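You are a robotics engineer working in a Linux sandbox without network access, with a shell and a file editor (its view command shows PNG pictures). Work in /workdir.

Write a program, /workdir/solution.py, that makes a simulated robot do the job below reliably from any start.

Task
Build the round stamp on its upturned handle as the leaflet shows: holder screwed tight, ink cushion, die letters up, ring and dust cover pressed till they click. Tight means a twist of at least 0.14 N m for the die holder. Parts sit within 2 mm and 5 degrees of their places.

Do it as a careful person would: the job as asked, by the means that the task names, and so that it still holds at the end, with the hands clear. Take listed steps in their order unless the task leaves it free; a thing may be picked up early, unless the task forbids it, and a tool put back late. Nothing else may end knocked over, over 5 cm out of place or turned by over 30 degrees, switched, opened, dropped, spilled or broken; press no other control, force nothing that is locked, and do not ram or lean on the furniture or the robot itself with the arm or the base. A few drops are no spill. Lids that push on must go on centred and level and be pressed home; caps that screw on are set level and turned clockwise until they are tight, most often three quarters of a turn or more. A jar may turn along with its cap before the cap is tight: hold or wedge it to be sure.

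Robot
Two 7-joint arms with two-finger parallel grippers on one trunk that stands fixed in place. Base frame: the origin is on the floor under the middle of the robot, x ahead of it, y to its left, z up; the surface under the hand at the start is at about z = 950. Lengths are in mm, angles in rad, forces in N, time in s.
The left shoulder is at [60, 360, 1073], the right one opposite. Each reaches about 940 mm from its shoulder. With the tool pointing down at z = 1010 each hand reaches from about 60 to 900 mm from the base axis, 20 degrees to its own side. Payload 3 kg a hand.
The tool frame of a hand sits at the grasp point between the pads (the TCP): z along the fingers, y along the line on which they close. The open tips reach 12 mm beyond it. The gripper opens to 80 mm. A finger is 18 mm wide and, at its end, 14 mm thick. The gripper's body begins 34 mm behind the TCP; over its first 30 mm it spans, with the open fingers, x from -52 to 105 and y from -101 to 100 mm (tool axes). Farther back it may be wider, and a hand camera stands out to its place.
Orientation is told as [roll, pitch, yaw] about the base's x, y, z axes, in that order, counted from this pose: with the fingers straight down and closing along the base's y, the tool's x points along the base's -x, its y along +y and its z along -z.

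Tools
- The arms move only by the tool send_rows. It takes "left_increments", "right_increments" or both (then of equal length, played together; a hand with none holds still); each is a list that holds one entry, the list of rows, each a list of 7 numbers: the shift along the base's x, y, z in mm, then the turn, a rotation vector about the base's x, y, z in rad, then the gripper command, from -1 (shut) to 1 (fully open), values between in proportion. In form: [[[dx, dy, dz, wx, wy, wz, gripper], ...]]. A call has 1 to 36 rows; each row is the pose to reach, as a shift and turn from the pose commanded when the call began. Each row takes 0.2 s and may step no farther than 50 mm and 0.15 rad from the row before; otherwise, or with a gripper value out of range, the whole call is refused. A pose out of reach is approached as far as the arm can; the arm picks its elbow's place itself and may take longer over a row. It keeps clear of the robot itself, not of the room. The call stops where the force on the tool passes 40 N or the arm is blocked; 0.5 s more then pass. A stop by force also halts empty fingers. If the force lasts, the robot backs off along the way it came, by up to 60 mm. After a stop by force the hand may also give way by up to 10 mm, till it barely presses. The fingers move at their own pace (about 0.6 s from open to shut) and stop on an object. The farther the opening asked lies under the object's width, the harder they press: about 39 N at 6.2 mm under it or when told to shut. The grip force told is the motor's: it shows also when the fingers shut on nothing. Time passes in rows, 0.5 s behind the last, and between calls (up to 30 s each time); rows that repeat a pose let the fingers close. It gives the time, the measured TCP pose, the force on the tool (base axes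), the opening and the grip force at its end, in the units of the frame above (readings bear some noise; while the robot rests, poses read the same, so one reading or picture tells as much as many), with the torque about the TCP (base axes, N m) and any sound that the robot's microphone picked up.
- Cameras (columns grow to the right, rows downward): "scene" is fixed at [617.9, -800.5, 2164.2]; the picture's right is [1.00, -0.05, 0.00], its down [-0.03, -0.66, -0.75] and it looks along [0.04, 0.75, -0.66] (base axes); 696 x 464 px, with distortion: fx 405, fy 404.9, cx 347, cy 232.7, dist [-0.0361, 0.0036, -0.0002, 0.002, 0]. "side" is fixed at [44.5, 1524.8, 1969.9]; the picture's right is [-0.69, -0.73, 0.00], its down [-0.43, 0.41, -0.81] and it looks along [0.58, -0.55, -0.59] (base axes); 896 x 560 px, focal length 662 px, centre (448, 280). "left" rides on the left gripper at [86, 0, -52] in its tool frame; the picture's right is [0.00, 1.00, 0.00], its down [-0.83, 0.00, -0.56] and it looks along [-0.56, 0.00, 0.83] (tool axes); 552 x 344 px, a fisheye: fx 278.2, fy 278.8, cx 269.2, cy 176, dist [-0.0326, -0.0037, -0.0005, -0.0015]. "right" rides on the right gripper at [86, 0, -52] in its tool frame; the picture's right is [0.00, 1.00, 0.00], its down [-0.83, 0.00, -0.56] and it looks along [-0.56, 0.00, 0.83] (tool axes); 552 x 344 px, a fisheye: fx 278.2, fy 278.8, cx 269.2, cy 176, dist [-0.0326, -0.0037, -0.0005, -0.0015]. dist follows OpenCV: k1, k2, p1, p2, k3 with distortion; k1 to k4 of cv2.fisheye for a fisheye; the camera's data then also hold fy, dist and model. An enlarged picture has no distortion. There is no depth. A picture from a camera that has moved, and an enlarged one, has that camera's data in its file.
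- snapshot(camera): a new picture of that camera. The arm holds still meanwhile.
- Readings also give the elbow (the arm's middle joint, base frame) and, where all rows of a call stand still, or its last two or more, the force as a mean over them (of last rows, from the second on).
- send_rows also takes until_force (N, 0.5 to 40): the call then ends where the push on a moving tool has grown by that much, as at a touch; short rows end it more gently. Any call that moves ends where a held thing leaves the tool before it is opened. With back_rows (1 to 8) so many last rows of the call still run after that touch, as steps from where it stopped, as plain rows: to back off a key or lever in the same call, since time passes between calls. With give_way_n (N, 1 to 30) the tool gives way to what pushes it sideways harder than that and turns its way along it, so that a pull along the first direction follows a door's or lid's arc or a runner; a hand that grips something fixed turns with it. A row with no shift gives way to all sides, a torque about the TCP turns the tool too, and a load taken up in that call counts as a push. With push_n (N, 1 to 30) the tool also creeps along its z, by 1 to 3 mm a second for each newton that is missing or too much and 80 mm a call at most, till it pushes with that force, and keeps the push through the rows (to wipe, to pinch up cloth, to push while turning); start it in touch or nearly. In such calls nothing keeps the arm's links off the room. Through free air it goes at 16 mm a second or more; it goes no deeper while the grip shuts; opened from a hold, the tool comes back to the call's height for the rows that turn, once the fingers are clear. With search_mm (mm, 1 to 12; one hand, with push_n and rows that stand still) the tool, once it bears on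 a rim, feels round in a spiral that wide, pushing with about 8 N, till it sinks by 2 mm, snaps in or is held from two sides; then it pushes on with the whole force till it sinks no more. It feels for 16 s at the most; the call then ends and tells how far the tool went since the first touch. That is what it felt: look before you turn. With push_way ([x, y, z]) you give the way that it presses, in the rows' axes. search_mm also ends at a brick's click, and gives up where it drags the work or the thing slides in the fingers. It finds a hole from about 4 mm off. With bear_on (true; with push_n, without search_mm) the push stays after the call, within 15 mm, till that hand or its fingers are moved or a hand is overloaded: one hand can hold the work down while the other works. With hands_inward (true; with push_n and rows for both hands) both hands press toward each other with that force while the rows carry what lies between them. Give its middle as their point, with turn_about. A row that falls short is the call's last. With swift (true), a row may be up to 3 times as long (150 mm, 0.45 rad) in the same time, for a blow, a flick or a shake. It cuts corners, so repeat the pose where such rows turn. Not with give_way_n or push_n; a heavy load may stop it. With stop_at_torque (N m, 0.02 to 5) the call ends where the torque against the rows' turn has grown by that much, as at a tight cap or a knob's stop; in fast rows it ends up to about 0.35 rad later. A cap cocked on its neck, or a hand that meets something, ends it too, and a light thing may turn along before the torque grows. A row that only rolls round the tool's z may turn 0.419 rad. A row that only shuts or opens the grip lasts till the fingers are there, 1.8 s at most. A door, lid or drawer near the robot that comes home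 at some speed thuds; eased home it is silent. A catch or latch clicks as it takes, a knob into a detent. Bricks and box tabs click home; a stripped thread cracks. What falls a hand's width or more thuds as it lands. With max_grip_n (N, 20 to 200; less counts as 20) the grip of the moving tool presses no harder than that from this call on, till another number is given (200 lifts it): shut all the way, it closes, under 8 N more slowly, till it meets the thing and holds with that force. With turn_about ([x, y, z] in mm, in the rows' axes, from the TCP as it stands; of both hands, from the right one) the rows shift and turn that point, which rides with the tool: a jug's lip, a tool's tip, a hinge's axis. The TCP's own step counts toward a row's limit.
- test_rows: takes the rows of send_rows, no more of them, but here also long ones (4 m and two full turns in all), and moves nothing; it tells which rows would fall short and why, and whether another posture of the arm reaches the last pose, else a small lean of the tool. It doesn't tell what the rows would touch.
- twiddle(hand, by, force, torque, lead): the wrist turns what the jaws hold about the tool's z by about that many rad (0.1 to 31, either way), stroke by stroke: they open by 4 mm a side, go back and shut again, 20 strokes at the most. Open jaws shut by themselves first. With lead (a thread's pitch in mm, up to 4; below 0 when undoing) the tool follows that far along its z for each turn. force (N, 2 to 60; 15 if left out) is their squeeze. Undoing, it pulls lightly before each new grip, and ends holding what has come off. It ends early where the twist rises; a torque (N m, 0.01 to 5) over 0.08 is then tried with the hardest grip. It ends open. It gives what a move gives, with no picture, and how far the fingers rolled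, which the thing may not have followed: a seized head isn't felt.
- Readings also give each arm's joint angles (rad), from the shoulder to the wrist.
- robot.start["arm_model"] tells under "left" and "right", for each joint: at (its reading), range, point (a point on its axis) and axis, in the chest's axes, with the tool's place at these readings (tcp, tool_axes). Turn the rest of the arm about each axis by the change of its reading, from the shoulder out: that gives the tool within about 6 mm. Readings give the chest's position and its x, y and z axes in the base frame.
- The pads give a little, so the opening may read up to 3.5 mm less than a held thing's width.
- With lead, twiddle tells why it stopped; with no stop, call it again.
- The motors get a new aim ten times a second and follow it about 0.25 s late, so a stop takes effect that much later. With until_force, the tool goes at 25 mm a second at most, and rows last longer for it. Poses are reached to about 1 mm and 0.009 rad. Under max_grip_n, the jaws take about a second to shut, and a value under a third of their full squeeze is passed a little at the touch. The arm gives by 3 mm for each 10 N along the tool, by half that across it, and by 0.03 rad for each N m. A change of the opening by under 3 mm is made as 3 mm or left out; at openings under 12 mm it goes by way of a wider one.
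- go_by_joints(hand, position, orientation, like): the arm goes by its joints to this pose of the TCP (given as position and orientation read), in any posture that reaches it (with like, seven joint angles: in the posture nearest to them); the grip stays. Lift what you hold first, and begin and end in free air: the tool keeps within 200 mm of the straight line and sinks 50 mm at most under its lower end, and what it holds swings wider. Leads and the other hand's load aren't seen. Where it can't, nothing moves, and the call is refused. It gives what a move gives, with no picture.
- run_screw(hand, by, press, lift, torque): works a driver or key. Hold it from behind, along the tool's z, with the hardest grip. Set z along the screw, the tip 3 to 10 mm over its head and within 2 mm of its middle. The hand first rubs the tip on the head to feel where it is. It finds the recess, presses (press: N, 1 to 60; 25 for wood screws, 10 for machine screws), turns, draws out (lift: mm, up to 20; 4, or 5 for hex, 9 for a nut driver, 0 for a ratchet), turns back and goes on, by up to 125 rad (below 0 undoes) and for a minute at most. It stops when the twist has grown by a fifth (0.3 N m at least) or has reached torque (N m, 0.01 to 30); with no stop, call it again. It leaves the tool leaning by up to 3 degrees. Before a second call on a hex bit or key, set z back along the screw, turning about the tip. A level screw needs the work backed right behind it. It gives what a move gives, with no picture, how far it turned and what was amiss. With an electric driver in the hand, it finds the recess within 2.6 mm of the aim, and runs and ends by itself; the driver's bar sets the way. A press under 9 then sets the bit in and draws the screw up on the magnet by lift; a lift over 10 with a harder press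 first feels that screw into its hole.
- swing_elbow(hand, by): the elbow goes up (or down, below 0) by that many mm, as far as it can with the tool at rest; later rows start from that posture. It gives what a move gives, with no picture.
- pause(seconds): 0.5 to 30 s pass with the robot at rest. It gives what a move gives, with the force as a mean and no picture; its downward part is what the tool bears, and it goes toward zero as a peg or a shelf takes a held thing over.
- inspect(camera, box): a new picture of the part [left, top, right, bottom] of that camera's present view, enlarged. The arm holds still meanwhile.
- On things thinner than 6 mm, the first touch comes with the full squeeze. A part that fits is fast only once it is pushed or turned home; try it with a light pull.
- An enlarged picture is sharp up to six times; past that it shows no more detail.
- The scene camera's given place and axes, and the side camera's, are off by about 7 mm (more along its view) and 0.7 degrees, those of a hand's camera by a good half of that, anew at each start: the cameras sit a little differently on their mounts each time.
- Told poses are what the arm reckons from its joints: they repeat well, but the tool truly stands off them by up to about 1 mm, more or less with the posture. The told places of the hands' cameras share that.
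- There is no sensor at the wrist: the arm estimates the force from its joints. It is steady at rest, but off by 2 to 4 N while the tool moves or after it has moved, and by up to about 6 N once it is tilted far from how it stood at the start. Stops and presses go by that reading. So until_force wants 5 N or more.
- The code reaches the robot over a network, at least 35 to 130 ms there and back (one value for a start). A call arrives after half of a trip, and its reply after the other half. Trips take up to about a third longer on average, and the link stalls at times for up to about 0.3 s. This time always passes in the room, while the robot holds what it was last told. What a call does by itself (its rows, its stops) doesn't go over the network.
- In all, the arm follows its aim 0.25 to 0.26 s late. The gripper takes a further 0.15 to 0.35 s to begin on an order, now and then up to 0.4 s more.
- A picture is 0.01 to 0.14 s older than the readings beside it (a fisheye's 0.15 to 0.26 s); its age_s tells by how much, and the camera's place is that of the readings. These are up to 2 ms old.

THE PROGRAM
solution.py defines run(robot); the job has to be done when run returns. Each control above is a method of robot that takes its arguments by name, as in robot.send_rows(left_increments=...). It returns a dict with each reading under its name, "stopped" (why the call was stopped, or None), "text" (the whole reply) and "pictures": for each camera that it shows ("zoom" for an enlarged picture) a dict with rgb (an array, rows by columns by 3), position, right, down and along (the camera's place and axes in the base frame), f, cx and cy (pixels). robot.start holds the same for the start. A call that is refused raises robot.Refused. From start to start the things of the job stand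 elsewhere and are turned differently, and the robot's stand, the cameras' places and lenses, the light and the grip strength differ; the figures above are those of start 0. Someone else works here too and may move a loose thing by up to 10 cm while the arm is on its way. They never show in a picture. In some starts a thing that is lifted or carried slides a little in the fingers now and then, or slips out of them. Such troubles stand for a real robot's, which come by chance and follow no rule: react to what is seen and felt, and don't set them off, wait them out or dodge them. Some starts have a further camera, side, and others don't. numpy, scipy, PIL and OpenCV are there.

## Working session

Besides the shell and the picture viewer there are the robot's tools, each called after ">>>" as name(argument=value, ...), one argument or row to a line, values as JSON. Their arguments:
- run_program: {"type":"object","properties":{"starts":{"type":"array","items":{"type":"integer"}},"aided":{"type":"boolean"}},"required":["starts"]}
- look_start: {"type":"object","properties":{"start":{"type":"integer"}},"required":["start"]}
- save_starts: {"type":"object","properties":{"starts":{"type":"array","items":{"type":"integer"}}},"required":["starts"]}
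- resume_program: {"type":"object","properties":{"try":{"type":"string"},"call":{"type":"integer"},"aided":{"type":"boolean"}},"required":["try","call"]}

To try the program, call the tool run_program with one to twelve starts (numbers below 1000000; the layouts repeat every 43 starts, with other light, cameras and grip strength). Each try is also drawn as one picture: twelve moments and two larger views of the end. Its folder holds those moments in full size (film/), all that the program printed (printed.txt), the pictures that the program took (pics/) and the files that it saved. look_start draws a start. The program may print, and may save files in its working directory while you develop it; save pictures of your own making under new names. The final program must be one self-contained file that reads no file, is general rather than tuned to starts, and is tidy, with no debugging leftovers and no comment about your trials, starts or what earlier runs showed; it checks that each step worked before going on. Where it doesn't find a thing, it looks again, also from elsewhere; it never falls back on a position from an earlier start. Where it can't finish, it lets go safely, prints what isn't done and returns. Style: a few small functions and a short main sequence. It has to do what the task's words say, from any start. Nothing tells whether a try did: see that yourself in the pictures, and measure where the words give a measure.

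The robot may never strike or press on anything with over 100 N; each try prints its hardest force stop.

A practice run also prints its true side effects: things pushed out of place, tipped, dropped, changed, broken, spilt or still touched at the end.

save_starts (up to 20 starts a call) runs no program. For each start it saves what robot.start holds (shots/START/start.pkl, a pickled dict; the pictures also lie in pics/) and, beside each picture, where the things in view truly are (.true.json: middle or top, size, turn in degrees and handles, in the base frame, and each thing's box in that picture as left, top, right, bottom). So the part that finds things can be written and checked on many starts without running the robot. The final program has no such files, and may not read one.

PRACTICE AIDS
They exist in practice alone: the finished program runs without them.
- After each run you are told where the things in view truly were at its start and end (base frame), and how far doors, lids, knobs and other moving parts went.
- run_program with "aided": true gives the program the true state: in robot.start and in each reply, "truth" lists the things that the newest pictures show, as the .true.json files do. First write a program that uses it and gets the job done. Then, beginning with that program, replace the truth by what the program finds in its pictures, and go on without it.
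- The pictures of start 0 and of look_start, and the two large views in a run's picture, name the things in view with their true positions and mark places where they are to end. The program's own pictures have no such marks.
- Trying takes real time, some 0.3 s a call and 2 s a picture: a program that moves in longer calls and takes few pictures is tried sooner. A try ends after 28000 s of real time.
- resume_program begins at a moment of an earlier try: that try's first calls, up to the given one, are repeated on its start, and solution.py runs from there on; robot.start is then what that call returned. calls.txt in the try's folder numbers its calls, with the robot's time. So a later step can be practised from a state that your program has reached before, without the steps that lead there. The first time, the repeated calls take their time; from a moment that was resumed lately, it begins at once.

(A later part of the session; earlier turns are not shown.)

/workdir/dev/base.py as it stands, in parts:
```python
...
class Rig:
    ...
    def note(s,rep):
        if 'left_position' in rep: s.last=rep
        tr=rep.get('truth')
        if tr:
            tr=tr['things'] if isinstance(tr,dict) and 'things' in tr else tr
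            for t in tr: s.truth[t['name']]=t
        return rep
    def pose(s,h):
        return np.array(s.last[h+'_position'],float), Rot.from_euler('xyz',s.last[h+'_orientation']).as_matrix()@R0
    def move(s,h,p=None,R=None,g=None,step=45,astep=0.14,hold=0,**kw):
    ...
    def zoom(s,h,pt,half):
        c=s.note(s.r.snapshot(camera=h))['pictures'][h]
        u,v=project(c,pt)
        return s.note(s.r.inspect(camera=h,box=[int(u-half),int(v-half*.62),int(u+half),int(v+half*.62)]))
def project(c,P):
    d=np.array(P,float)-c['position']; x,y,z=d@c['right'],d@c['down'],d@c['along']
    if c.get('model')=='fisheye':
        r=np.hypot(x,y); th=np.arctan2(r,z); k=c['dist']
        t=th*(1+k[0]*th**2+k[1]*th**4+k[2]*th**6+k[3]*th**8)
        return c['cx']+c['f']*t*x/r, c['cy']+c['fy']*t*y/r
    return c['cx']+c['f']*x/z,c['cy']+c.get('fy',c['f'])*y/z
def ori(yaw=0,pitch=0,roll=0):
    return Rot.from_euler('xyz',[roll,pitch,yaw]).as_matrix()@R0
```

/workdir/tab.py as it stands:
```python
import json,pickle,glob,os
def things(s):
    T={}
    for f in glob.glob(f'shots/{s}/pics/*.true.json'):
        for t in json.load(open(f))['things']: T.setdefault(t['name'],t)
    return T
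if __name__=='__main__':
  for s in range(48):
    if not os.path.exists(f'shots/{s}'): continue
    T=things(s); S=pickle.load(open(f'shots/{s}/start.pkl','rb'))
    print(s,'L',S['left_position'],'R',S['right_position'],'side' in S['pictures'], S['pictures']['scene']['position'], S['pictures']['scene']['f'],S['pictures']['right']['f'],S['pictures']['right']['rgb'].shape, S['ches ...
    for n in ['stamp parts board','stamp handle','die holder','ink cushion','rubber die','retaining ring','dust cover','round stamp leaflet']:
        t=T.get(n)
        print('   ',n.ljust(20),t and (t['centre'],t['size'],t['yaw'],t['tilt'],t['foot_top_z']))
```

>>> run_program(
  starts=[2],
  aided=true,
)

```text
start 2: the program crashed; ended at 2 s after 3 calls; force stops 0; side effects: none; picture: runs/005_start2/film.png
truly, at the start (base frame, mm): stamp handle middle [582.0, 164.0, 982.0], turned -113.0 degrees; ink cushion middle [581.0, -91.0, 973.0], turned -90.0 degrees; rubber die middle [581.0, -171.0, 974.0], turned -90.0 degrees; die holder middle [616.0, 19.0, 971.0], turned 124.0 degrees; retaining ring middle [708.0, -3.0, 966.0], turned 18.0 degrees; dust cover middle [687.0, -130.0, 968.0], turned 142.0 degrees; round stamp leaflet middle [693.0, 520.0, 1083.0], turned -92.0 degrees; invoice book middle [478.0, 250.0, 954.0], turned -90.0 degrees; order book middle [478.0, 450.0, 954.0], turned -90.0 degrees; ink pad middle [470.0, -180.0, 957.0], turned -90.0 degrees; copia fiel stamp middle [458.0, -50.0, 980.0], turned -90.0 degrees; stamp parts board middle [621.0, -91.0, 960.0], turned -90.0 degrees; red jar lid middle [916.0, 234.0, 1124.0], turned -90.0 degrees; highlighter middle [887.0, 224.0, 1051.0], turned 19.0 degrees; highlighter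 middle [895.0, 256.0, 1038.0], turned -48.0 degrees; highlighter middle [886.0, 235.0, 1012.0], turned 178.0 degrees
truly, at the end (base frame, mm): stamp handle middle [582.0, 164.0, 982.0], turned -113.0 degrees; ink cushion middle [581.0, -91.0, 973.0], turned -90.0 degrees; rubber die middle [581.0, -171.0, 974.0], turned -90.0 degrees; die holder middle [616.0, 19.0, 971.0], turned 124.0 degrees; retaining ring middle [708.0, -3.0, 966.0], turned 18.0 degrees; dust cover middle [687.0, -130.0, 968.0], turned 142.0 degrees; invoice book middle [478.0, 250.0, 954.0], turned -90.0 degrees; order book middle [478.0, 450.0, 954.0], turned -90.0 degrees; ink pad middle [470.0, -180.0, 957.0], turned -90.0 degrees; copia fiel stamp middle [458.0, -50.0, 980.0], turned -90.0 degrees; stamp parts board middle [621.0, -91.0, 960.0], turned -90.0 degrees; round stamp leaflet middle [693.0, 520.0, 1083.0], turned -92.0 degrees; pagado stamp middle [458.0, 50.0, 980.0], turned -90.0 degrees; tape dispenser roll middle [790.0, -274.0, 1022.0], turned to 0.0 degrees (shut 0.0, open 360.0); tape dispenser middle [745.0, -271.0, 989.0], turned -94.0 degrees; bank card middle [475.0, 650.0, 951.0], turned -98.0 degrees
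truly, parts that move: tape dispenser roll turns from 0 (shut) to 360 (open) degrees: 0 at the start, 0 to 0 on the way, 0 at the end
.0], 'size': [54.0, 54.0, 15.0], 'yaw': 18.0, 'tilt': 20, 'foot_top_z': [948.0, 984.0]}, {'name': 'dust cover', 'centre': [687.0, -130.0, 968.0], 'size': [54.0, 54.0, 18.0], 'yaw': 142.0, 'tilt': 0, 'foot_top_z': [959.0, 976.0]}, {'name': 'round stamp leaflet', 'centre': [693.0, 520.0, 1083.0], 'size': [420.0, 193.0, 265.0], 'yaw': -92.0, 'tilt': 0, 'foot_top_z': [950.0, 1215.0]}, {'name': 'invoice book', 'centre': [478.0, 250.0, 954.0], 'size': [150.0, 85.0, 8.0], 'yaw': -90.0, 'tilt': 0, 'foot_top_z': [950.0, 958.0]}, {'name': 'order book', 'centre': [478.0, 450.0, 954.0], 'size': [150.0, 85.0, 8.0], 'yaw': -90.0, 'tilt': 0, 'foot_top_z': [950.0, 958.0]}, {'name': 'ink pad', 'centre': [470.0, -180.0, 957.0], 'size': [110.0, 70.0, 15.0], 'yaw': -90.0, 'tilt': 0, 'foot_top_z': [950.0, 965.0]}, {'name': 'copia fiel stamp', 'centre': [458.0, -50.0, 980.0], 'size': [60.0, 28.0, 60.0], 'yaw': -90.0, 'tilt': 0, 'foot_top_z': [950.0, 1010.0]}, {'name': 'stamp parts board', 'centre': [621.0, -91.0, 960.0], 'size': [240.0, 170.0, 20.0], 'yaw': -90.0, 'tilt': 0, 'foot_top_z': [950.0, 970.0]}, {'name': 'red jar lid', 'centre': [916.0, 234.0, 1124.0], 'size': [111.0, 108.0, 24.0], 'yaw': -90.0, 'tilt': 0, 'foot_top_z': [1112.0, 1136.0]}, {'name': 'highlighter', 'centre': [887.0, 224.0, 1051.0], 'size': [22.0, 82.0, 13.0], 'yaw': 19.0, 'tilt': 0, 'foot_top_z': [1045.0, 1058.0]}, {'name': 'highlighter', 'centre': [895.0, 256.0, 1038.0], 'size': [22.0, 82.0, 13.0], 'yaw': -48.0, 'tilt': 0, 'foot_top_z': [1032.0, 1045.0]}, {'name': 'highlighter', 'centre': [886.0, 235.0, 1012.0], 'size': [22.0, 82.0, 13.0], 'yaw': 178.0, 'tilt': 0, 'foot_top_z': [1006.0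, 1019.0]}]
Traceback (most recent call last):
  File "solution.py", line 49, in run
    rep=g.zoom('left',T['round stamp leaflet'],170)
  File "solution.py", line 33, in zoom
    return s.note(s.r.inspect(camera=h,box=[int(u-half),int(v-half*.62),int(u+half),int(v+half*.62)]))
                  ~~~~~~~~~~~^^^^^^^^^^^^^^^^^^^^^^^^^^^^^^^^^^^^^^^^^^^^^^^^^^^^^^^^^^^^^^^^^^^^^^^^
Refused: 565 is not a number from 0 to 552
```

```bash
cd /workdir; head -c 600 runs/005_start2/printed.txt; ls -R runs/005_start2; cat runs/005_start2/calls.txt | cut -c1-300
python3 - <<'E'
s=open('dev/base.py').read()
s=s.replace("box=[int(u-half),int(v-half*.62),int(u+half),int(v+half*.62)]","box=[max(0,int(u-half)),max(0,int(v-half*.62)),min(552,int(u+half)),min(344,int(v+half*.62))]")
open('dev/base.py','w').write(s)
E
cat dev/base.py > solution.py; cat >> solution.py <<'E'
def run(robot):
    g=Rig(robot)
    T={k:np.array(v['centre']) for k,v in g.truth.items()}
    g.move('left',[450,500,1220],ori(0,-0.6))
    rep=g.zoom('left',T['round stamp leaflet'],190)
    print(rep['text'])
    print({k:(v if k!='rgb' else v.shape) for k,v in rep['pictures']['zoom'].items()})
    g.move('left',[350,420,1250],ori())
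    for n in ['stamp handle','die holder','ink cushion','rubber die','retaining ring','dust cover']:
        rep=g.move('right',T[n]+[0,0,80],ori())
        print(n,rep['text'],rep.keys(),rep['pictures'].keys())
        g.zoom('right',T[n],90)
        g.move('right',T[n]+[0,0,130],ori())
E
```

```text
/workdir/runs/005_start2 ['.link', 'solution.py', 'printed.txt', 'pics'] True
[{'name': 'stamp handle', 'centre': [582.0, 164.0, 982.0], 'size': [46.0, 46.0, 64.0], 'yaw': -113.0, 'tilt': 0, 'foot_top_z': [950.0, 1014.0]}, {'name': 'ink cushion', 'centre': [581.0, -91.0, 973.0], 'size': [38.0, 38.0, 7.0], 'yaw': -90.0, 'tilt': 0, 'foot_top_z': [970.0, 977.0]}, {'name': 'rubber die', 'centre': [581.0, -171.0, 974.0], 'size': [38.0, 38.0, 9.0], 'yaw': -90.0, 'tilt': 0, 'foot_top_z': [970.0, 979.0]}, {'name': 'die holder', 'centre': [616.0, 19.0, 971.0], 'size': [54.0, 54.0, 24.0], 'yaw': 124.0, runs/005_start2:
calls.txt
film
film.png
pics
printed.txt
solution.py

runs/005_start2/film:
00_0s.png
01_0s.png
02_0s.png
03_0s.png
04_0s.png
05_0s.png
06_2s.png
07_2s.png
08_2s.png
09_2s.png
10_2s.png
11_2s.png

runs/005_start2/pics:
000_left.json
000_left.png
000_right.json
000_right.png
000_scene.json
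000_scene.png
000_side.json
000_side.png
002_left.json
002_left.png
1 2.0 s send_rows
2 2.0 s snapshot
```

>>> run_program(
  starts=[2],
  aided=true,
)

```text
start 2: the program ran to its end; ended at 22 s after 28 calls; force stops 0; side effects: none; picture: runs/006_start2/film.png
truly, at the start (base frame, mm): stamp handle middle [582.0, 164.0, 982.0], turned -113.0 degrees; ink cushion middle [581.0, -91.0, 973.0], turned -90.0 degrees; rubber die middle [581.0, -171.0, 974.0], turned -90.0 degrees; die holder middle [616.0, 19.0, 971.0], turned 124.0 degrees; retaining ring middle [708.0, -3.0, 966.0], turned 18.0 degrees; dust cover middle [687.0, -130.0, 968.0], turned 142.0 degrees; round stamp leaflet middle [693.0, 520.0, 1083.0], turned -92.0 degrees; invoice book middle [478.0, 250.0, 954.0], turned -90.0 degrees; order book middle [478.0, 450.0, 954.0], turned -90.0 degrees; ink pad middle [470.0, -180.0, 957.0], turned -90.0 degrees; copia fiel stamp middle [458.0, -50.0, 980.0], turned -90.0 degrees; stamp parts board middle [621.0, -91.0, 960.0], turned -90.0 degrees; red jar lid middle [916.0, 234.0, 1124.0], turned -90.0 degrees; highlighter middle [887.0, 224.0, 1051.0], turned 19.0 degrees; highlighter middle [895.0, 256.0, 1038.0], turned -48.0 degrees; highlighter middle [886.0, 235.0, 1012.0], turned 178.0 degrees
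truly, at the end (base frame, mm): stamp handle middle [582.0, 164.0, 982.0], turned -113.0 degrees; ink cushion middle [581.0, -91.0, 973.0], turned -90.0 degrees; rubber die middle [581.0, -171.0, 974.0], turned -90.0 degrees; die holder middle [616.0, 19.0, 971.0], turned 124.0 degrees; retaining ring middle [708.0, -3.0, 966.0], turned 18.0 degrees; dust cover middle [687.0, -130.0, 968.0], turned 142.0 degrees; stamp parts board middle [621.0, -91.0, 960.0], turned -90.0 degrees; tape dispenser roll middle [790.0, -274.0, 1022.0], turned to 0.0 degrees (shut 0.0, open 360.0); tape dispenser middle [745.0, -271.0, 989.0], turned -94.0 degrees; pink counter display middle [904.0, -261.0, 1092.0], turned -90.0 degrees; ballpoint pen middle [929.0, -121.0, 1042.0], turned -172.0 degrees; ballpoint pen middle [931.0, -106.0, 1045.0], turned 155.0 degrees; ballpoint pen middle [935.0, -135.0, 1048.0], turned -139.0 degrees; gel pen middle [918.0, -29.0, 1054.0], turned -159.0 degrees; gel pen middle [928.0, -43.0, 1051.0], turned -132.0 degrees; gel pen middle [916.0, -12.0, 1057.0], turned 173.0 degrees
truly, parts that move: tape dispenser roll turns from 0 (shut) to 360 (open) degrees: 0 at the start, 0 to 0 on the way, 0 at the end
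0.002]
left_ft_force: [1.4, -0.8, -0.1]
left_torque: [0.14, 0.35, -0.15]
left_grip_width: 80.0
left_finger_force: 0.1
left_joint angles: [-0.101, -0.808, -0.063, 2.316, -0.049, 1.628, -0.145]
left_elbow: [-110.9, 348.0, 1351.0]
right_position: [707.9, -3.3, 1046.7]
right_orientation: [-0.003, 0.002, 0.0]
right_ft_force: [0.8, -0.7, 1.2]
right_torque: [0.04, -0.03, 0.4]
right_grip_width: 80.0
right_finger_force: 0.0
right_joint angles: [0.38, 0.674, 0.19, 1.157, -0.124, 1.325, 0.56]
right_elbow: [296.0, -249.0, 1268.9]
right joints allow a turn about the tool's z of: [1.571, -4.363]
chest position: [-0.2, -0.2, 1072.9]
chest axes: [[1.0, 0.0, 0.0003], [0.0, 1.0, 0.0002], [-0.0003, -0.0002, 1.0]]
head pan, tilt: [0.044, 0.675] dict_keys(['stopped', 'text', 't', 'left_position', 'left_orientation', 'left_ft_force', 'left_torque', 'left_grip_width', 'left_finger_force', 'left_joint angles', 'left_elbow', 'right_position', 'right_orientation', 'right_ft_force', 'right_torque', 'right_grip_width', 'right_finger_force', 'right_joint angles', 'right_elbow', "right joints allow a turn about the tool's z of", 'chest position', 'chest axes', 'head pan, tilt', 'truth', 'pictures']) dict_keys([])
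dust cover t: 21.1
left_position: [350.0, 420.7, 1249.9]
left_orientation: [0.002, -0.003, 0.002]
left_ft_force: [0.9, 0.7, -1.2]
left_torque: [-0.22, 0.25, -0.26]
left_grip_width: 80.0
left_finger_force: 0.1
left_joint angles: [-0.101, -0.808, -0.063, 2.316, -0.047, 1.628, -0.145]
left_elbow: [-110.9, 348.0, 1351.0]
right_position: [687.2, -129.6, 1048.2]
right_orientation: [0.002, -0.002, 0.0]
right_ft_force: [-0.1, 0.5, 1.3]
right_torque: [-0.19, -0.02, 0.32]
right_grip_width: 80.0
right_finger_force: 0.0
right_joint angles: [0.213, 0.389, 0.164, 1.6, -0.066, 1.154, 0.391]
right_elbow: [248.0, -305.9, 1334.0]
right joints allow a turn about the tool's z of: [1.745, -4.363]
chest position: [0.1, 0.2, 1072.9]
chest axes: [[1.0, -0.0001, 0.0], [0.0001, 1.0, -0.0002], [0.0, 0.0002, 1.0]]
head pan, tilt: [0.044, 0.675] dict_keys(['stopped', 'text', 't', 'left_position', 'left_orientation', 'left_ft_force', 'left_torque', 'left_grip_width', 'left_finger_force', 'left_joint angles', 'left_elbow', 'right_position', 'right_orientation', 'right_ft_force', 'right_torque', 'right_grip_width', 'right_finger_force', 'right_joint angles', 'right_elbow', "right joints allow a turn about the tool's z of", 'chest position', 'chest axes', 'head pan, tilt', 'truth', 'pictures']) dict_keys([])
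```

```bash
cd /workdir; ls runs/006_start2/pics; head -32 runs/006_start2/printed.txt | cut -c1-400; cat runs/006_start2/pics/003*json
```

```text
000_left.json
000_left.png
000_right.json
000_right.png
000_scene.json
000_scene.png
000_side.json
000_side.png
002_left.json
002_left.png
003_zoom.json
003_zoom.png
007_right.json
007_right.png
008_zoom.json
008_zoom.png
011_right.json
011_right.png
012_zoom.json
012_zoom.png
016_right.json
016_right.png
017_zoom.json
017_zoom.png
020_right.json
020_right.png
021_zoom.json
021_zoom.png
025_right.json
025_right.png
026_zoom.json
026_zoom.png
029_right.json
029_right.png
030_zoom.json
030_zoom.png
1.07 times; it has an f, cx and cy of its own
{'position': array([ 350.8,  499.3, 1213.8]), 'right': array([0.0047, 1.    , 0.0018]), 'down': array([ 0.3642, -0.0034,  0.9314]), 'along': array([ 0.9314, -0.0036, -0.3642]), 'f': 297.8, 'cx': 240.5, 'cy': 273.1, 'age_s': 0.165, 'rgb': (552, 552, 3)}
stamp handle t: 7.3
left_position: [350.1, 420.3, 1250.6]
left_orientation: [0.004, -0.003, 0.002]
left_ft_force: [1.3, -0.3, -1.4]
left_torque: [-0.11, 0.29, -0.33]
left_grip_width: 80.0
left_finger_force: 0.0
left_joint angles: [-0.101, -0.808, -0.063, 2.316, -0.047, 1.628, -0.145]
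left_elbow: [-110.9, 348.0, 1351.0]
right_position: [582.0, 163.6, 1062.6]
right_orientation: [-0.002, 0.0, -0.002]
right_ft_force: [-0.2, 0.1, 0.8]
right_torque: [-0.2, 0.03, 0.19]
right_grip_width: 80.0
right_finger_force: 0.0
right_joint angles: [0.611, 0.677, 0.279, 1.122, -0.178, 1.367, 0.867]
right_elbow: [260.2, -192.2, 1269.0]
right joints allow a turn about the tool's z of: [1.222, -4.712]
chest position: [-0.1, -0.3, 1072.9]
chest axes: [[1.0, 0.0, 0.0002], [0.0, 1.0, 0.0003], [-0.0002, -0.0003, 1.0]]
head pan, tilt: [0.044, 0.675] dict_keys(['stopped', 'text', 't', 'left_position', 'left_orientation', 'left_ft_force', 'left_torque', 'left_grip_width', 'left_finger_force', 'left_joint angles', 'left_elbow', 'right_position', 'right_orientation', 'right_ft_force', 'right_torque', 'right_grip_width', 'right_finger_force', 'right_joint angles', 'right_elbow', "right joints allow a turn about the t
die holder t: 9.8
left_position: [350.3, 420.9, 1250.3]
left_orientation: [0.004, -0.003, 0.002]
left_ft_force: [0.7, 0.9, -1.2]
left_torque: [-0.41, 0.02, -0.19]
left_grip_width: 80.0
left_finger_force: 0.2
left_joint angles: [-0.101, -0.806, -0.063, 2.314, -0.047, 1.628, -0.145]
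left_elbow: [-110.9, 348.0, 1351.0]
{"position": [350.8, 499.3, 1213.8], "right": [0.0047, 1.0, 0.0018], "down": [0.3642, -0.0034, 0.9314], "along": [0.9314, -0.0036, -0.3642], "f": 297.8, "cx": 240.5, "cy": 273.1, "age_s": 0.165}
```

View /workdir/runs/006_start2/film.png

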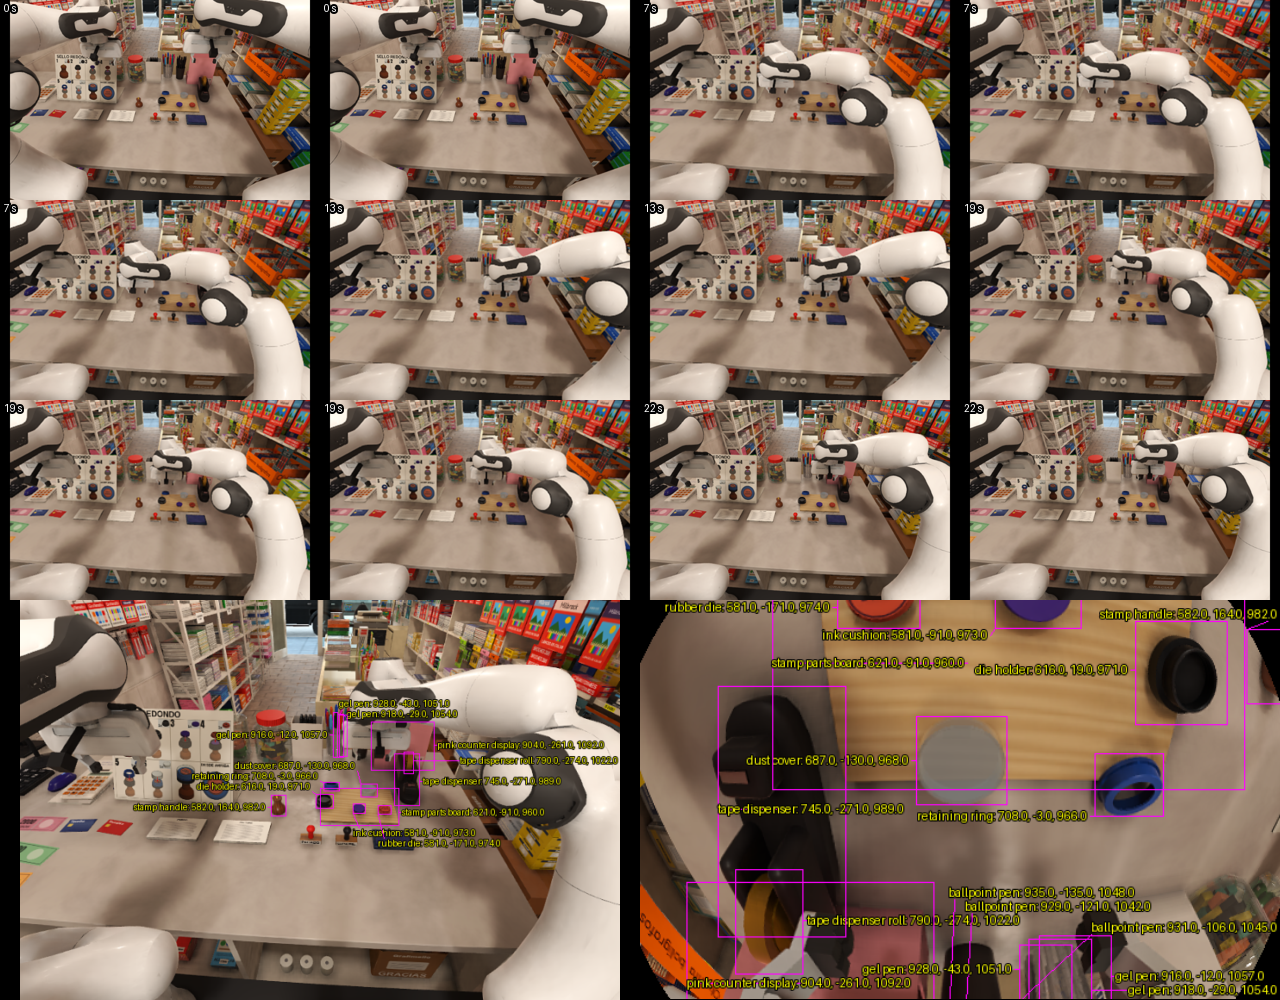

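```bash
cd /workdir; python3 -c "
import cv2,numpy as np
d='runs/006_start2/pics/'
ims=[cv2.rotate(cv2.imread(d+f'{n:03d}_zoom.png'),cv2.ROTATE_180) for n in (8,12,17,21,26,30)]
print([i.shape for i in ims])
cv2.imwrite('pics/a.png',np.vstack([np.hstack(ims[:3]),np.hstack(ims[3:])]))
cv2.imwrite('pics/b.png',cv2.resize(cv2.rotate(cv2.imread(d+'003_zoom.png'),cv2.ROTATE_180),None,fx=2,fy=2,interpolation=cv2.INTER_CUBIC))
"; cat runs/006_start2/pics/008*json
```

```text
[(552, 552, 3), (552, 552, 3), (552, 552, 3), (552, 552, 3), (552, 552, 3), (552, 552, 3)]
{"position": [496.7, 164.1, 1114.2], "right": [0.0005, 1.0, -0.0005], "down": [0.8275, -0.0001, 0.5615], "along": [0.5615, -0.0006, -0.8275], "f": 803.2, "cx": 276.6, "cy": 300.8, "age_s": 0.227}
```

View /workdir/pics/a.png

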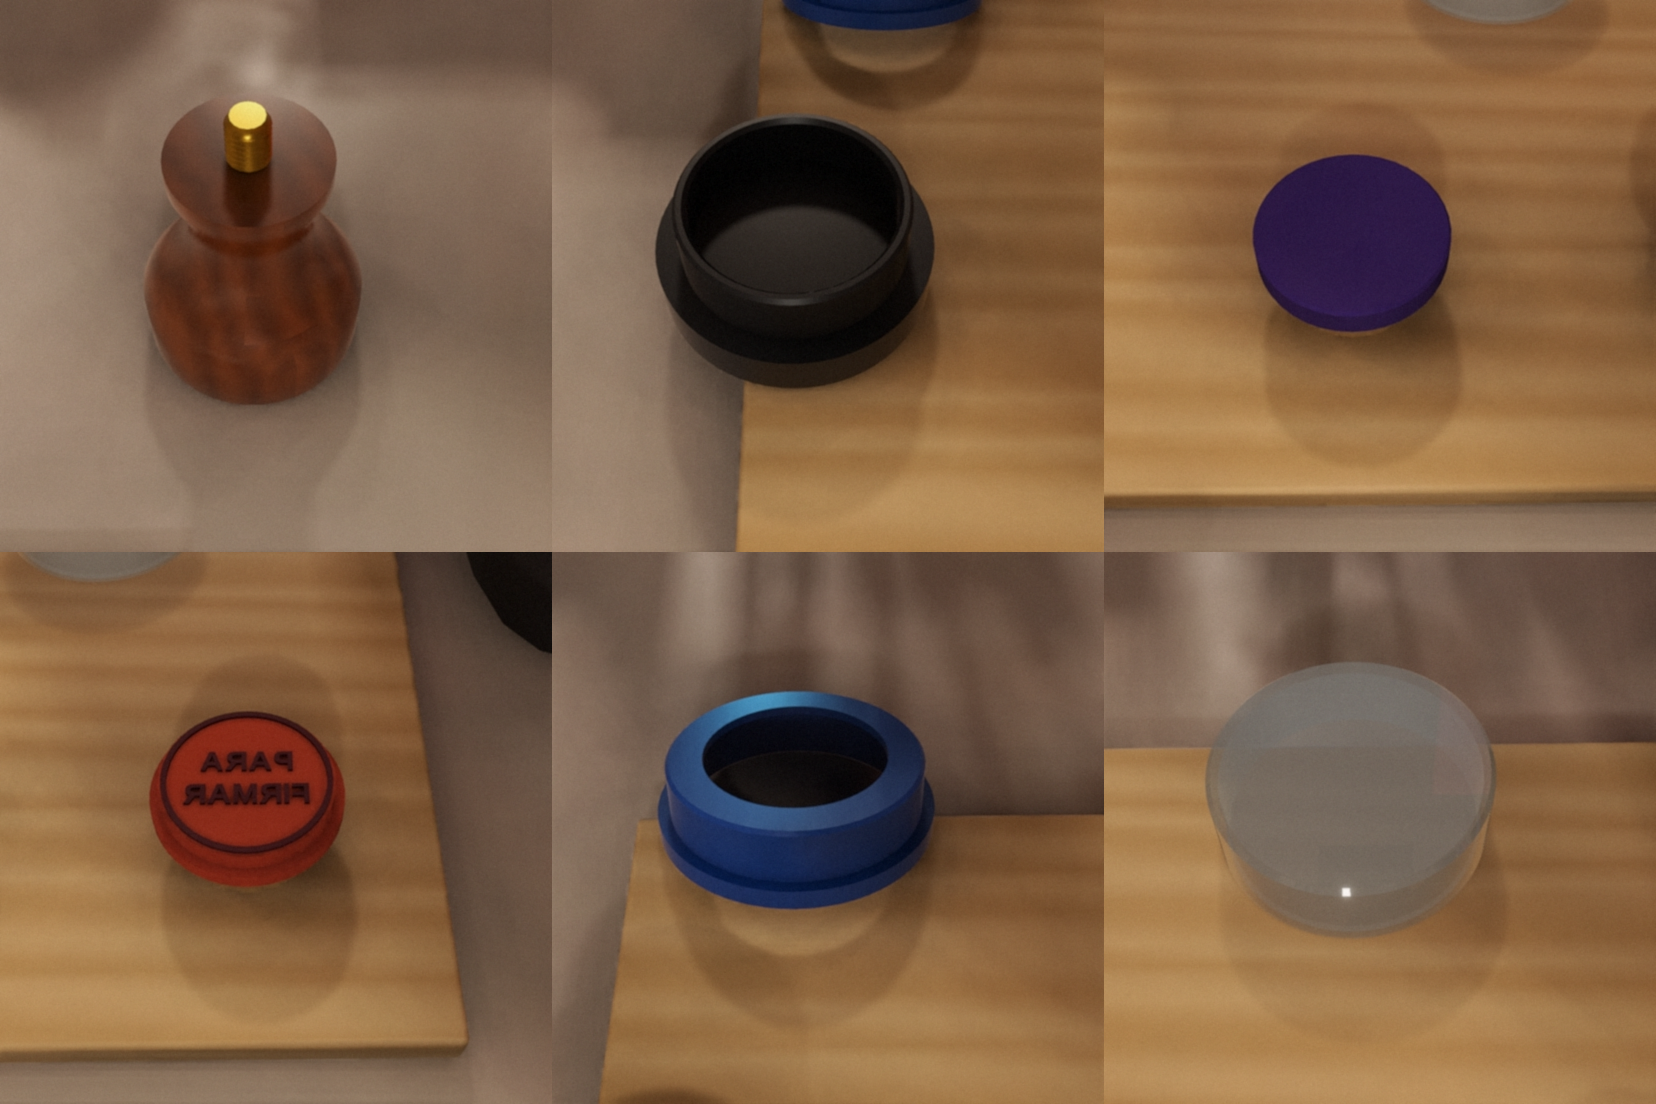

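View /workdir/pics/b.png

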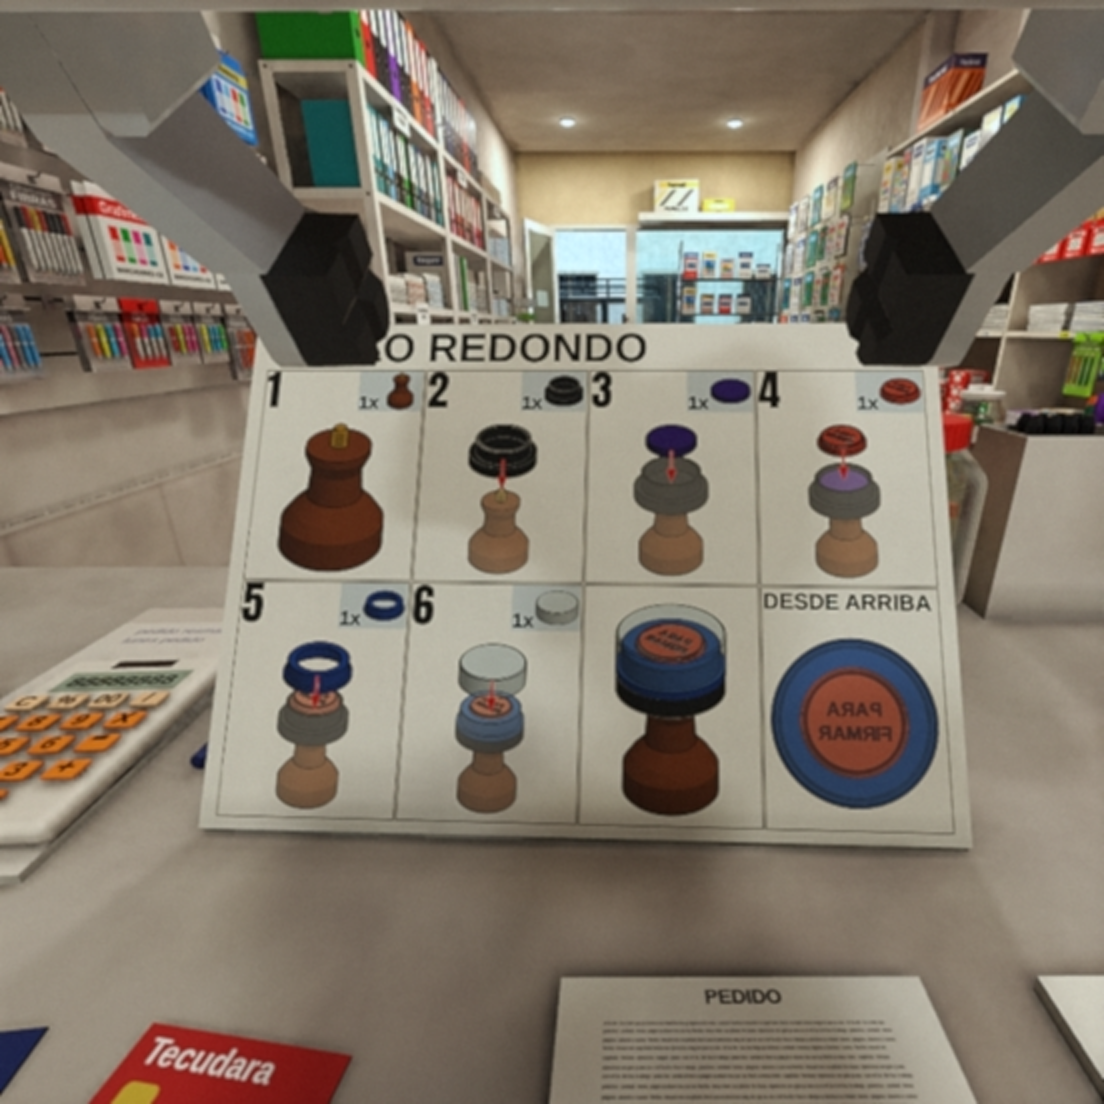

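```bash
cd /workdir; cat > tab3.py <<'E'
from tab import *
import numpy as np
for s in range(43):
    T=things(s)
    for k in (43,):
        if os.path.exists(f'shots/{s+k}'):
            for n,t in things(s+k).items(): T.setdefault(n,t)
    o=f"{s:2d}"
    for n in ['stamp handle','die holder','ink cushion','rubber die','retaining ring','dust cover']:
        p=np.array(T[n]['centre'][:2])
        o+=f" {n.split()[1][:4]} L{np.hypot(*(p-[60,360])):.0f} R{np.hypot(*(p-[60,-360])):.0f}{'t' if T[n]['tilt'] else ' '}"
    o+=' pad %s'%(T['ink pad']['centre'][:2] if 'ink pad' in T else None)
    l=T.get('round stamp leaflet')
    if l:
        a=np.radians(l['yaw']+90); R=np.array([[np.cos(a),np.sin(a)],[-np.sin(a),np.cos(a)]])
        o+=' h-leaf corner %s'%np.round(R@(np.array(T['stamp handle']['centre'][:2])-l['centre'][:2])+[96,210])
    print(o)
T={}
for s in (2,45,1,44,0,43):
  for n,t in things(s).items():
    if n not in T and s in (2,45): T[n]=t; print(t)
E
python3 tab3.py
cat > solution.py <<'E'
import sys; sys.path.insert(0,'/workdir/dev')
from base import *
def run(robot):
    g=Rig(robot)
    T={k:np.array(v['centre']) for k,v in g.truth.items()}
    g.move('left',[300,330,1200],ori())
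    c=T['rubber die']
    for yaw,pitch,dz in [(0,0,80),(0,0,150),(1.2,0,90),(2.2,0,120),(-1.0,0,90),(0,-0.35,90),(0,0.35,70)]:
        g.move('right',c+[0,0,dz],ori(yaw,pitch),hold=1)
        g.look('right',c,32,'cal')
    g.move('right',c+[0,0,150],ori())
    g.move('left',[400,120,1172],ori(-np.pi/2,-0.98))
    spot=np.array([400,0,1130.])
    for n,dz,yaw in [('die holder',13,0),('ink cushion',12,0),('rubber die',10,0),('dust cover',10,0)]:
        g.move('right',T[n]+[0,0,150],ori(yaw))
        g.move('right',T[n]+[0,0,dz],g=0.6,step=25)
        print(n,g.brief(g.move('right',g=-1,hold=2),'right'))
        g.move('right',T[n]+[0,0,150])
        g.look('right',g.pose('right')[0]-[0,0,dz],36,n+'_hand')
        g.move('right',[400,-100,1150],ori(np.pi/2))
        g.move('right',spot+[0,0,dz],hold=1)
        g.look('left',spot,36,n+'_side')
        g.move('right',spot+[0,40,dz+130],hold=1)
        g.look('left',spot+[0,40,130],36,n+'_under')
        g.move('right',[400,-100,1200])
        g.move('right',T[n]+[0,0,150],ori(yaw))
        g.move('right',T[n]+[0,0,dz+0.5],step=25)
        g.move('right',g=0.6,hold=1)
        g.move('right',T[n]+[0,0,150])
E
cat >> dev/base.py <<'E'
def _look(s,h,pt,rad,name):
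    p,R=s.pose(h)
    c0=s.r.start['pictures'][h] if 'pictures' in s.r.start and h in s.r.start['pictures'] else None
    c=dict(f=278.2,fy=278.8,cx=269.2,cy=176.,dist=[-0.0326,-0.0037,-0.0005,-0.0015],model='fisheye',position=p+R@[86,0,-52],right=R@[0,1,0],down=R@[-.8275,0,-.5615],along=R@[-.5615,0,.8275])
    u,v=project(c,pt); half=max(46,278*rad/np.linalg.norm(np.array(pt)-c['position']))
    rep=s.note(s.r.inspect(camera=h,box=[max(0,int(u-half)),max(0,int(v-half)),min(552,int(u+half)),min(344,int(v+half))]))
    z=dict(rep['pictures']['zoom']); z['pose']=s.pose(h); z['hand']=h; z['last']={k:v for k,v in s.last.items() if k not in('pictures',)}; z['truth']=dict(s.truth)
    s.n=getattr(s,'n',0)+1
    name=f'{s.n:03d}_{name}'.replace(' ','_')
    pickle.dump(z,open(name+'.pkl','wb')); cv2.imwrite(name+'.png',z['rgb'][...,::-1])
    return z
def _brief(s,rep,h):
    extra=[l for l in rep['text'].split('\n') if not l.startswith(('left_','right_','chest','head','t:','left joints','right joints'))]
    return f"t={rep['t']} p={rep[h+'_position']} o={rep[h+'_orientation']} F={rep[h+'_ft_force']} T={rep[h+'_torque']} w={rep[h+'_grip_width']} ff={rep[h+'_finger_force']} stop={rep['stopped']} {extra}"
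Rig.look=_look; Rig.brief=_brief
E
```

```text
 0 hand L698 R749  hold L713 R655t cush L806 R661  die L854 R634  ring L831 R752  cove L952 R764t pad [570.0, -280.0] h-leaf corner [ 41. -69.]
 1 hand L533 R785  hold L618 R756t cush L642 R633  die L699 R602  ring L810 R696t cove L547 R668t pad [470.0, -130.0] h-leaf corner [ -15. -109.]
 2 hand L558 R740  hold L652 R673  cush L689 R586  die L744 R554  ring L743 R740t cove L796 R668  pad [470.0, -180.0] h-leaf corner [  -3. -150.]
 3 hand L631 R850  hold L578 R678t cush L670 R670  die L716 R631  ring L813 R728  cove L643 R771t pad [520.0, -130.0]
 4 hand L594 R718  hold L606 R602  cush L707 R572  die L768 R550  ring L776 R707t cove L831 R621  pad [470.0, -230.0] h-leaf corner [ 25. -54.]
 5 hand L566 R706  hold L644 R680  cush L666 R602  die L713 R560  ring L724 R760t cove L800 R697t pad [470.0, -180.0] h-leaf corner [ -24. -147.]
 6 hand L650 R762  hold L705 R720  cush L729 R636  die L774 R598  ring L808 R763  cove L890 R699t pad [520.0, -230.0] h-leaf corner [ -4. -67.]
 7 hand L647 R895  hold L679 R780  cush L714 R736  die L755 R698  ring L734 R855  cove L792 R807  pad [570.0, -80.0]
 8 hand L588 R808  hold L579 R724t cush L634 R632  die L677 R585  ring L667 R773  cove L760 R641  pad [470.0, -130.0] h-leaf corner [ -0. -72.]
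 9 hand L675 R871  hold L785 R777  cush L713 R713  die L756 R676  ring L788 R873t cove L829 R726  pad [570.0, -130.0] h-leaf corner [  49. -150.]
10 hand L677 R880  hold L648 R779t cush L713 R713  die L756 R676  ring L759 R816  cove L835 R824t pad [570.0, -130.0]
11 hand L700 R828  hold L860 R792  cush L777 R673  die L822 R641  ring L949 R754t cove L898 R766  pad [570.0, -230.0] h-leaf corner [106. -82.]
12 hand L712 R828  hold L781 R811t cush L790 R684  die L846 R667  ring L899 R765  cove L692 R701t pad [570.0, -230.0] h-leaf corner [ 68. -55.]
13 hand L649 R831  hold L682 R736  cush L692 R650  die L736 R609  ring L749 R811t cove L789 R748  pad [520.0, -180.0] h-leaf corner [ 67. -67.]
14 hand L614 R743  hold L618 R633t cush L729 R622  die L782 R593  ring L839 R736t cove L733 R759t pad [520.0, -230.0] h-leaf corner [-11. -97.]
15 hand L657 R782  hold L603 R642  cush L755 R633  die L811 R611  ring L793 R784t cove L908 R712t pad [520.0, -230.0] h-leaf corner [  85. -135.]
16 hand L563 R862  hold L507 R699  cush L596 R656  die L642 R610  ring L688 R744  cove L753 R722t pad [470.0, -80.0] h-leaf corner [ 51. -65.]
17 hand L604 R667  hold L601 R573  cush L720 R579  die L768 R540  ring L749 R732t cove L832 R663  pad [470.0, -280.0] h-leaf corner [  17. -136.]
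18 hand L701 R813  hold L699 R708  cush L789 R689  die L836 R659  ring L801 R777  cove L928 R750  pad [570.0, -230.0] h-leaf corner [ 49. -82.]
19 hand L584 R760  hold L667 R752t cush L665 R604  die L723 R574  ring L628 R653  cove L755 R719  pad [470.0, -180.0] h-leaf corner [ 41. -79.]
20 hand L581 R813  hold L600 R749t cush L675 R723  die L706 R671  ring L730 R870t cove L761 R819  pad [520.0, -80.0] h-leaf corner [  43. -102.]
21 hand L644 R691  hold L602 R572t cush L731 R559  die L792 R539  ring L760 R722t cove L820 R626  pad [470.0, -280.0] h-leaf corner [  21. -130.]
22 hand L700 R767  hold L683 R652t cush L809 R658  die L864 R640  ring L841 R811t cove L924 R775t pad [570.0, -280.0] h-leaf corner [-15. -88.]
23 hand L624 R726  hold L671 R651t cush L725 R556  die L783 R531  ring L805 R628  cove L863 R615  pad [470.0, -280.0] h-leaf corner [ 57. -58.]
24 hand L572 R843  hold L687 R827t cush L682 R699  die L732 R666  ring L773 R799  cove L820 R752  pad [520.0, -80.0]
25 hand L671 R895  hold L712 R803  cush L737 R713  die L793 R692  ring L649 R717  cove L821 R820  pad [570.0, -130.0] h-leaf corner [ 60. -46.]
26 hand L630 R853  hold L666 R791t cush L711 R707  die L754 R669  ring L793 R865t cove L881 R789t pad [570.0, -130.0] h-leaf corner [ -6. -51.]
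27 hand L695 R888  hold L702 R824t cush L756 R756  die L797 R722  ring L844 R924t cove L867 R780  pad [620.0, -130.0] h-leaf corner [-38. -50.]
28 hand L602 R682  hold L636 R566  cush L725 R550  die L783 R524  ring L797 R682t cove L738 R710t pad [470.0, -280.0] h-leaf corner [  7. -64.]
29 hand L616 R848  hold L684 R790  cush L713 R741  die L749 R698  ring L773 R867  cove L867 R787t pad [570.0, -130.0] h-leaf corner [  10. -107.]
30 hand L574 R752  hold L830 R681t cush L647 R625  die L691 R577  ring L715 R784t cove L743 R711  pad [470.0, -180.0] h-leaf corner [-36. -38.]
31 hand L684 R901  hold L621 R799t cush L689 R739  die L728 R698  ring L780 R870  cove L785 R772  pad [570.0, -80.0]
32 hand L573 R837  hold L558 R737  cush L608 R677  die L653 R632  ring L660 R797  cove L764 R704t pad [470.0, -80.0] h-leaf corner [ 46. -54.]
33 hand L623 R849  hold L630 R756  cush L689 R739  die L728 R698  ring L764 R911t cove L828 R798  pad [570.0, -80.0] h-leaf corner [ 17. -91.]
34 hand L636 R877  hold L623 R761  cush L683 R749  die L727 R713  ring L753 R894  cove L820 R849t pad [570.0, -80.0] h-leaf corner [ 59. -96.]
35 hand L601 R785  hold L616 R702t cush L704 R651  die L753 R617  ring L764 R821t cove L835 R748t pad [520.0, -180.0] h-leaf corner [ -28. -126.]
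36 hand L653 R797  hold L617 R695t cush L700 R641  die L748 R604  ring L771 R763  cove L860 R724t pad [520.0, -180.0] h-leaf corner [  79. -169.]
37 hand L576 R722  hold L625 R645  cush L687 R594  die L740 R560  ring L710 R698  cove L802 R672  pad [470.0, -230.0] h-leaf corner [ 29. -55.]
38 hand L599 R824  hold L648 R759  cush L696 R709  die L728 R659  ring L799 R771  cove L837 R716t pad [520.0, -130.0] h-leaf corner [-25. -82.]
39 hand L649 R833  hold L678 R776  cush L732 R719  die L776 R684  ring L801 R795  cove L829 R748  pad [570.0, -130.0] h-leaf corner [ 16. -60.]
40 hand L652 R814  hold L874 R710t cush L695 R650  die L741 R611  ring L723 R752  cove L584 R680t pad [520.0, -180.0] h-leaf corner [ 85. -67.]
41 hand L638 R795  hold L630 R719  cush L734 R656  die L791 R635  ring L763 R812t cove L852 R733  pad [520.0, -180.0] h-leaf corner [ 23. -90.]
42 hand L557 R854  hold L727 R753t cush L601 R658  die L646 R612  ring L535 R682  cove L768 R725t pad [470.0, -80.0] h-leaf corner [ 33. -81.]
{'name': 'stamp handle', 'centre': [582.0, 164.0, 982.0], 'size': [46.0, 46.0, 64.0], 'yaw': -113.0, 'tilt': 0, 'foot_top_z': [950.0, 1014.0], 'box': [437, 340, 456, 367]}
{'name': 'ink cushion', 'centre': [581.0, -91.0, 973.0], 'size': [38.0, 38.0, 7.0], 'yaw': -90.0, 'tilt': 0, 'foot_top_z': [970.0, 977.0], 'box': [389, 431, 409, 450]}
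{'name': 'rubber die', 'centre': [581.0, -171.0, 974.0], 'size': [38.0, 38.0, 9.0], 'yaw': -90.0, 'tilt': 0, 'foot_top_z': [970.0, 979.0], 'box': [369, 466, 391, 487]}
{'name': 'die holder', 'centre': [616.0, 19.0, 971.0], 'size': [54.0, 54.0, 24.0], 'yaw': 124.0, 'tilt': 0, 'foot_top_z': [959.0, 983.0], 'box': [425, 392, 450, 418]}
{'name': 'retaining ring', 'centre': [708.0, -3.0, 966.0], 'size': [54.0, 54.0, 15.0], 'yaw': 18.0, 'tilt': 20, 'foot_top_z': [948.0, 984.0], 'box': [462, 414, 488, 441]}
{'name': 'dust cover', 'centre': [687.0, -130.0, 968.0], 'size': [54.0, 54.0, 18.0], 'yaw': 142.0, 'tilt': 0, 'foot_top_z': [959.0, 976.0], 'box': [428, 461, 458, 494]}
{'name': 'round stamp leaflet', 'centre': [693.0, 520.0, 1083.0], 'size': [420.0, 193.0, 265.0], 'yaw': -92.0, 'tilt': 0, 'foot_top_z': [950.0, 1215.0], 'box': [469, 179, 572, 342]}
{'name': 'invoice book', 'centre': [478.0, 250.0, 954.0], 'size': [150.0, 85.0, 8.0], 'yaw': -90.0, 'tilt': 0, 'foot_top_z': [950.0, 958.0], 'box': [394, 306, 447, 351]}
{'name': 'order book', 'centre': [478.0, 450.0, 954.0], 'size': [150.0, 85.0, 8.0], 'yaw': -90.0, 'tilt': 0, 'foot_top_z': [950.0, 958.0], 'box': [425, 268, 470, 304]}
{'name': 'ink pad', 'centre': [470.0, -180.0, 957.0], 'size': [110.0, 70.0, 15.0], 'yaw': -90.0, 'tilt': 0, 'foot_top_z': [950.0, 965.0], 'box': [294, 437, 357, 500]}
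{'name': 'copia fiel stamp', 'centre': [458.0, -50.0, 980.0], 'size': [60.0, 28.0, 60.0], 'yaw': -90.0, 'tilt': 0, 'foot_top_z': [950.0, 1010.0], 'box': [343, 394, 368, 427]}
{'name': 'stamp parts board', 'centre': [621.0, -91.0, 960.0], 'size': [240.0, 170.0, 20.0], 'yaw': -90.0, 'tilt': 0, 'foot_top_z': [950.0, 970.0], 'box': [349, 395, 478, 528]}
{'name': 'red jar lid', 'centre': [916.0, 234.0, 1124.0], 'size': [111.0, 108.0, 24.0], 'yaw': -90.0, 'tilt': 0, 'foot_top_z': [1112.0, 1136.0], 'box': [579, 298, 636, 340]}
{'name': 'highlighter', 'centre': [887.0, 224.0, 1051.0], 'size': [22.0, 82.0, 13.0], 'yaw': 19.0, 'tilt': 0, 'foot_top_z': [1045.0, 1058.0], 'box': [578, 329, 592, 341]}
{'name': 'tape dispenser roll', 'centre': [790.0, -274.0, 1022.0], 'moves': 'turns', 'axis': [-0.07, -1.0, 0.0], 'pivot': [790.0, -274.0, 1022.0], 'now': 0.0, 'shut_open': [0.0, 360.0]}
{'name': 'tape dispenser', 'centre': [745.0, -271.0, 989.0], 'size': [74.0, 221.0, 78.0], 'yaw': -94.0, 'tilt': 0, 'foot_top_z': [950.0, 1028.0], 'box': [645, 195, 705, 236]}
{'name': 'pink counter display', 'centre': [904.0, -261.0, 1092.0], 'size': [190.0, 90.0, 285.0], 'yaw': -90.0, 'tilt': 0, 'foot_top_z': [950.0, 1235.0], 'box': [607, 129, 674, 221]}
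{'name': 'pagado stamp', 'centre': [458.0, 50.0, 980.0], 'size': [60.0, 28.0, 60.0], 'yaw': -90.0, 'tilt': 0, 'foot_top_z': [950.0, 1010.0], 'box': [692, 276, 712, 299]}
```

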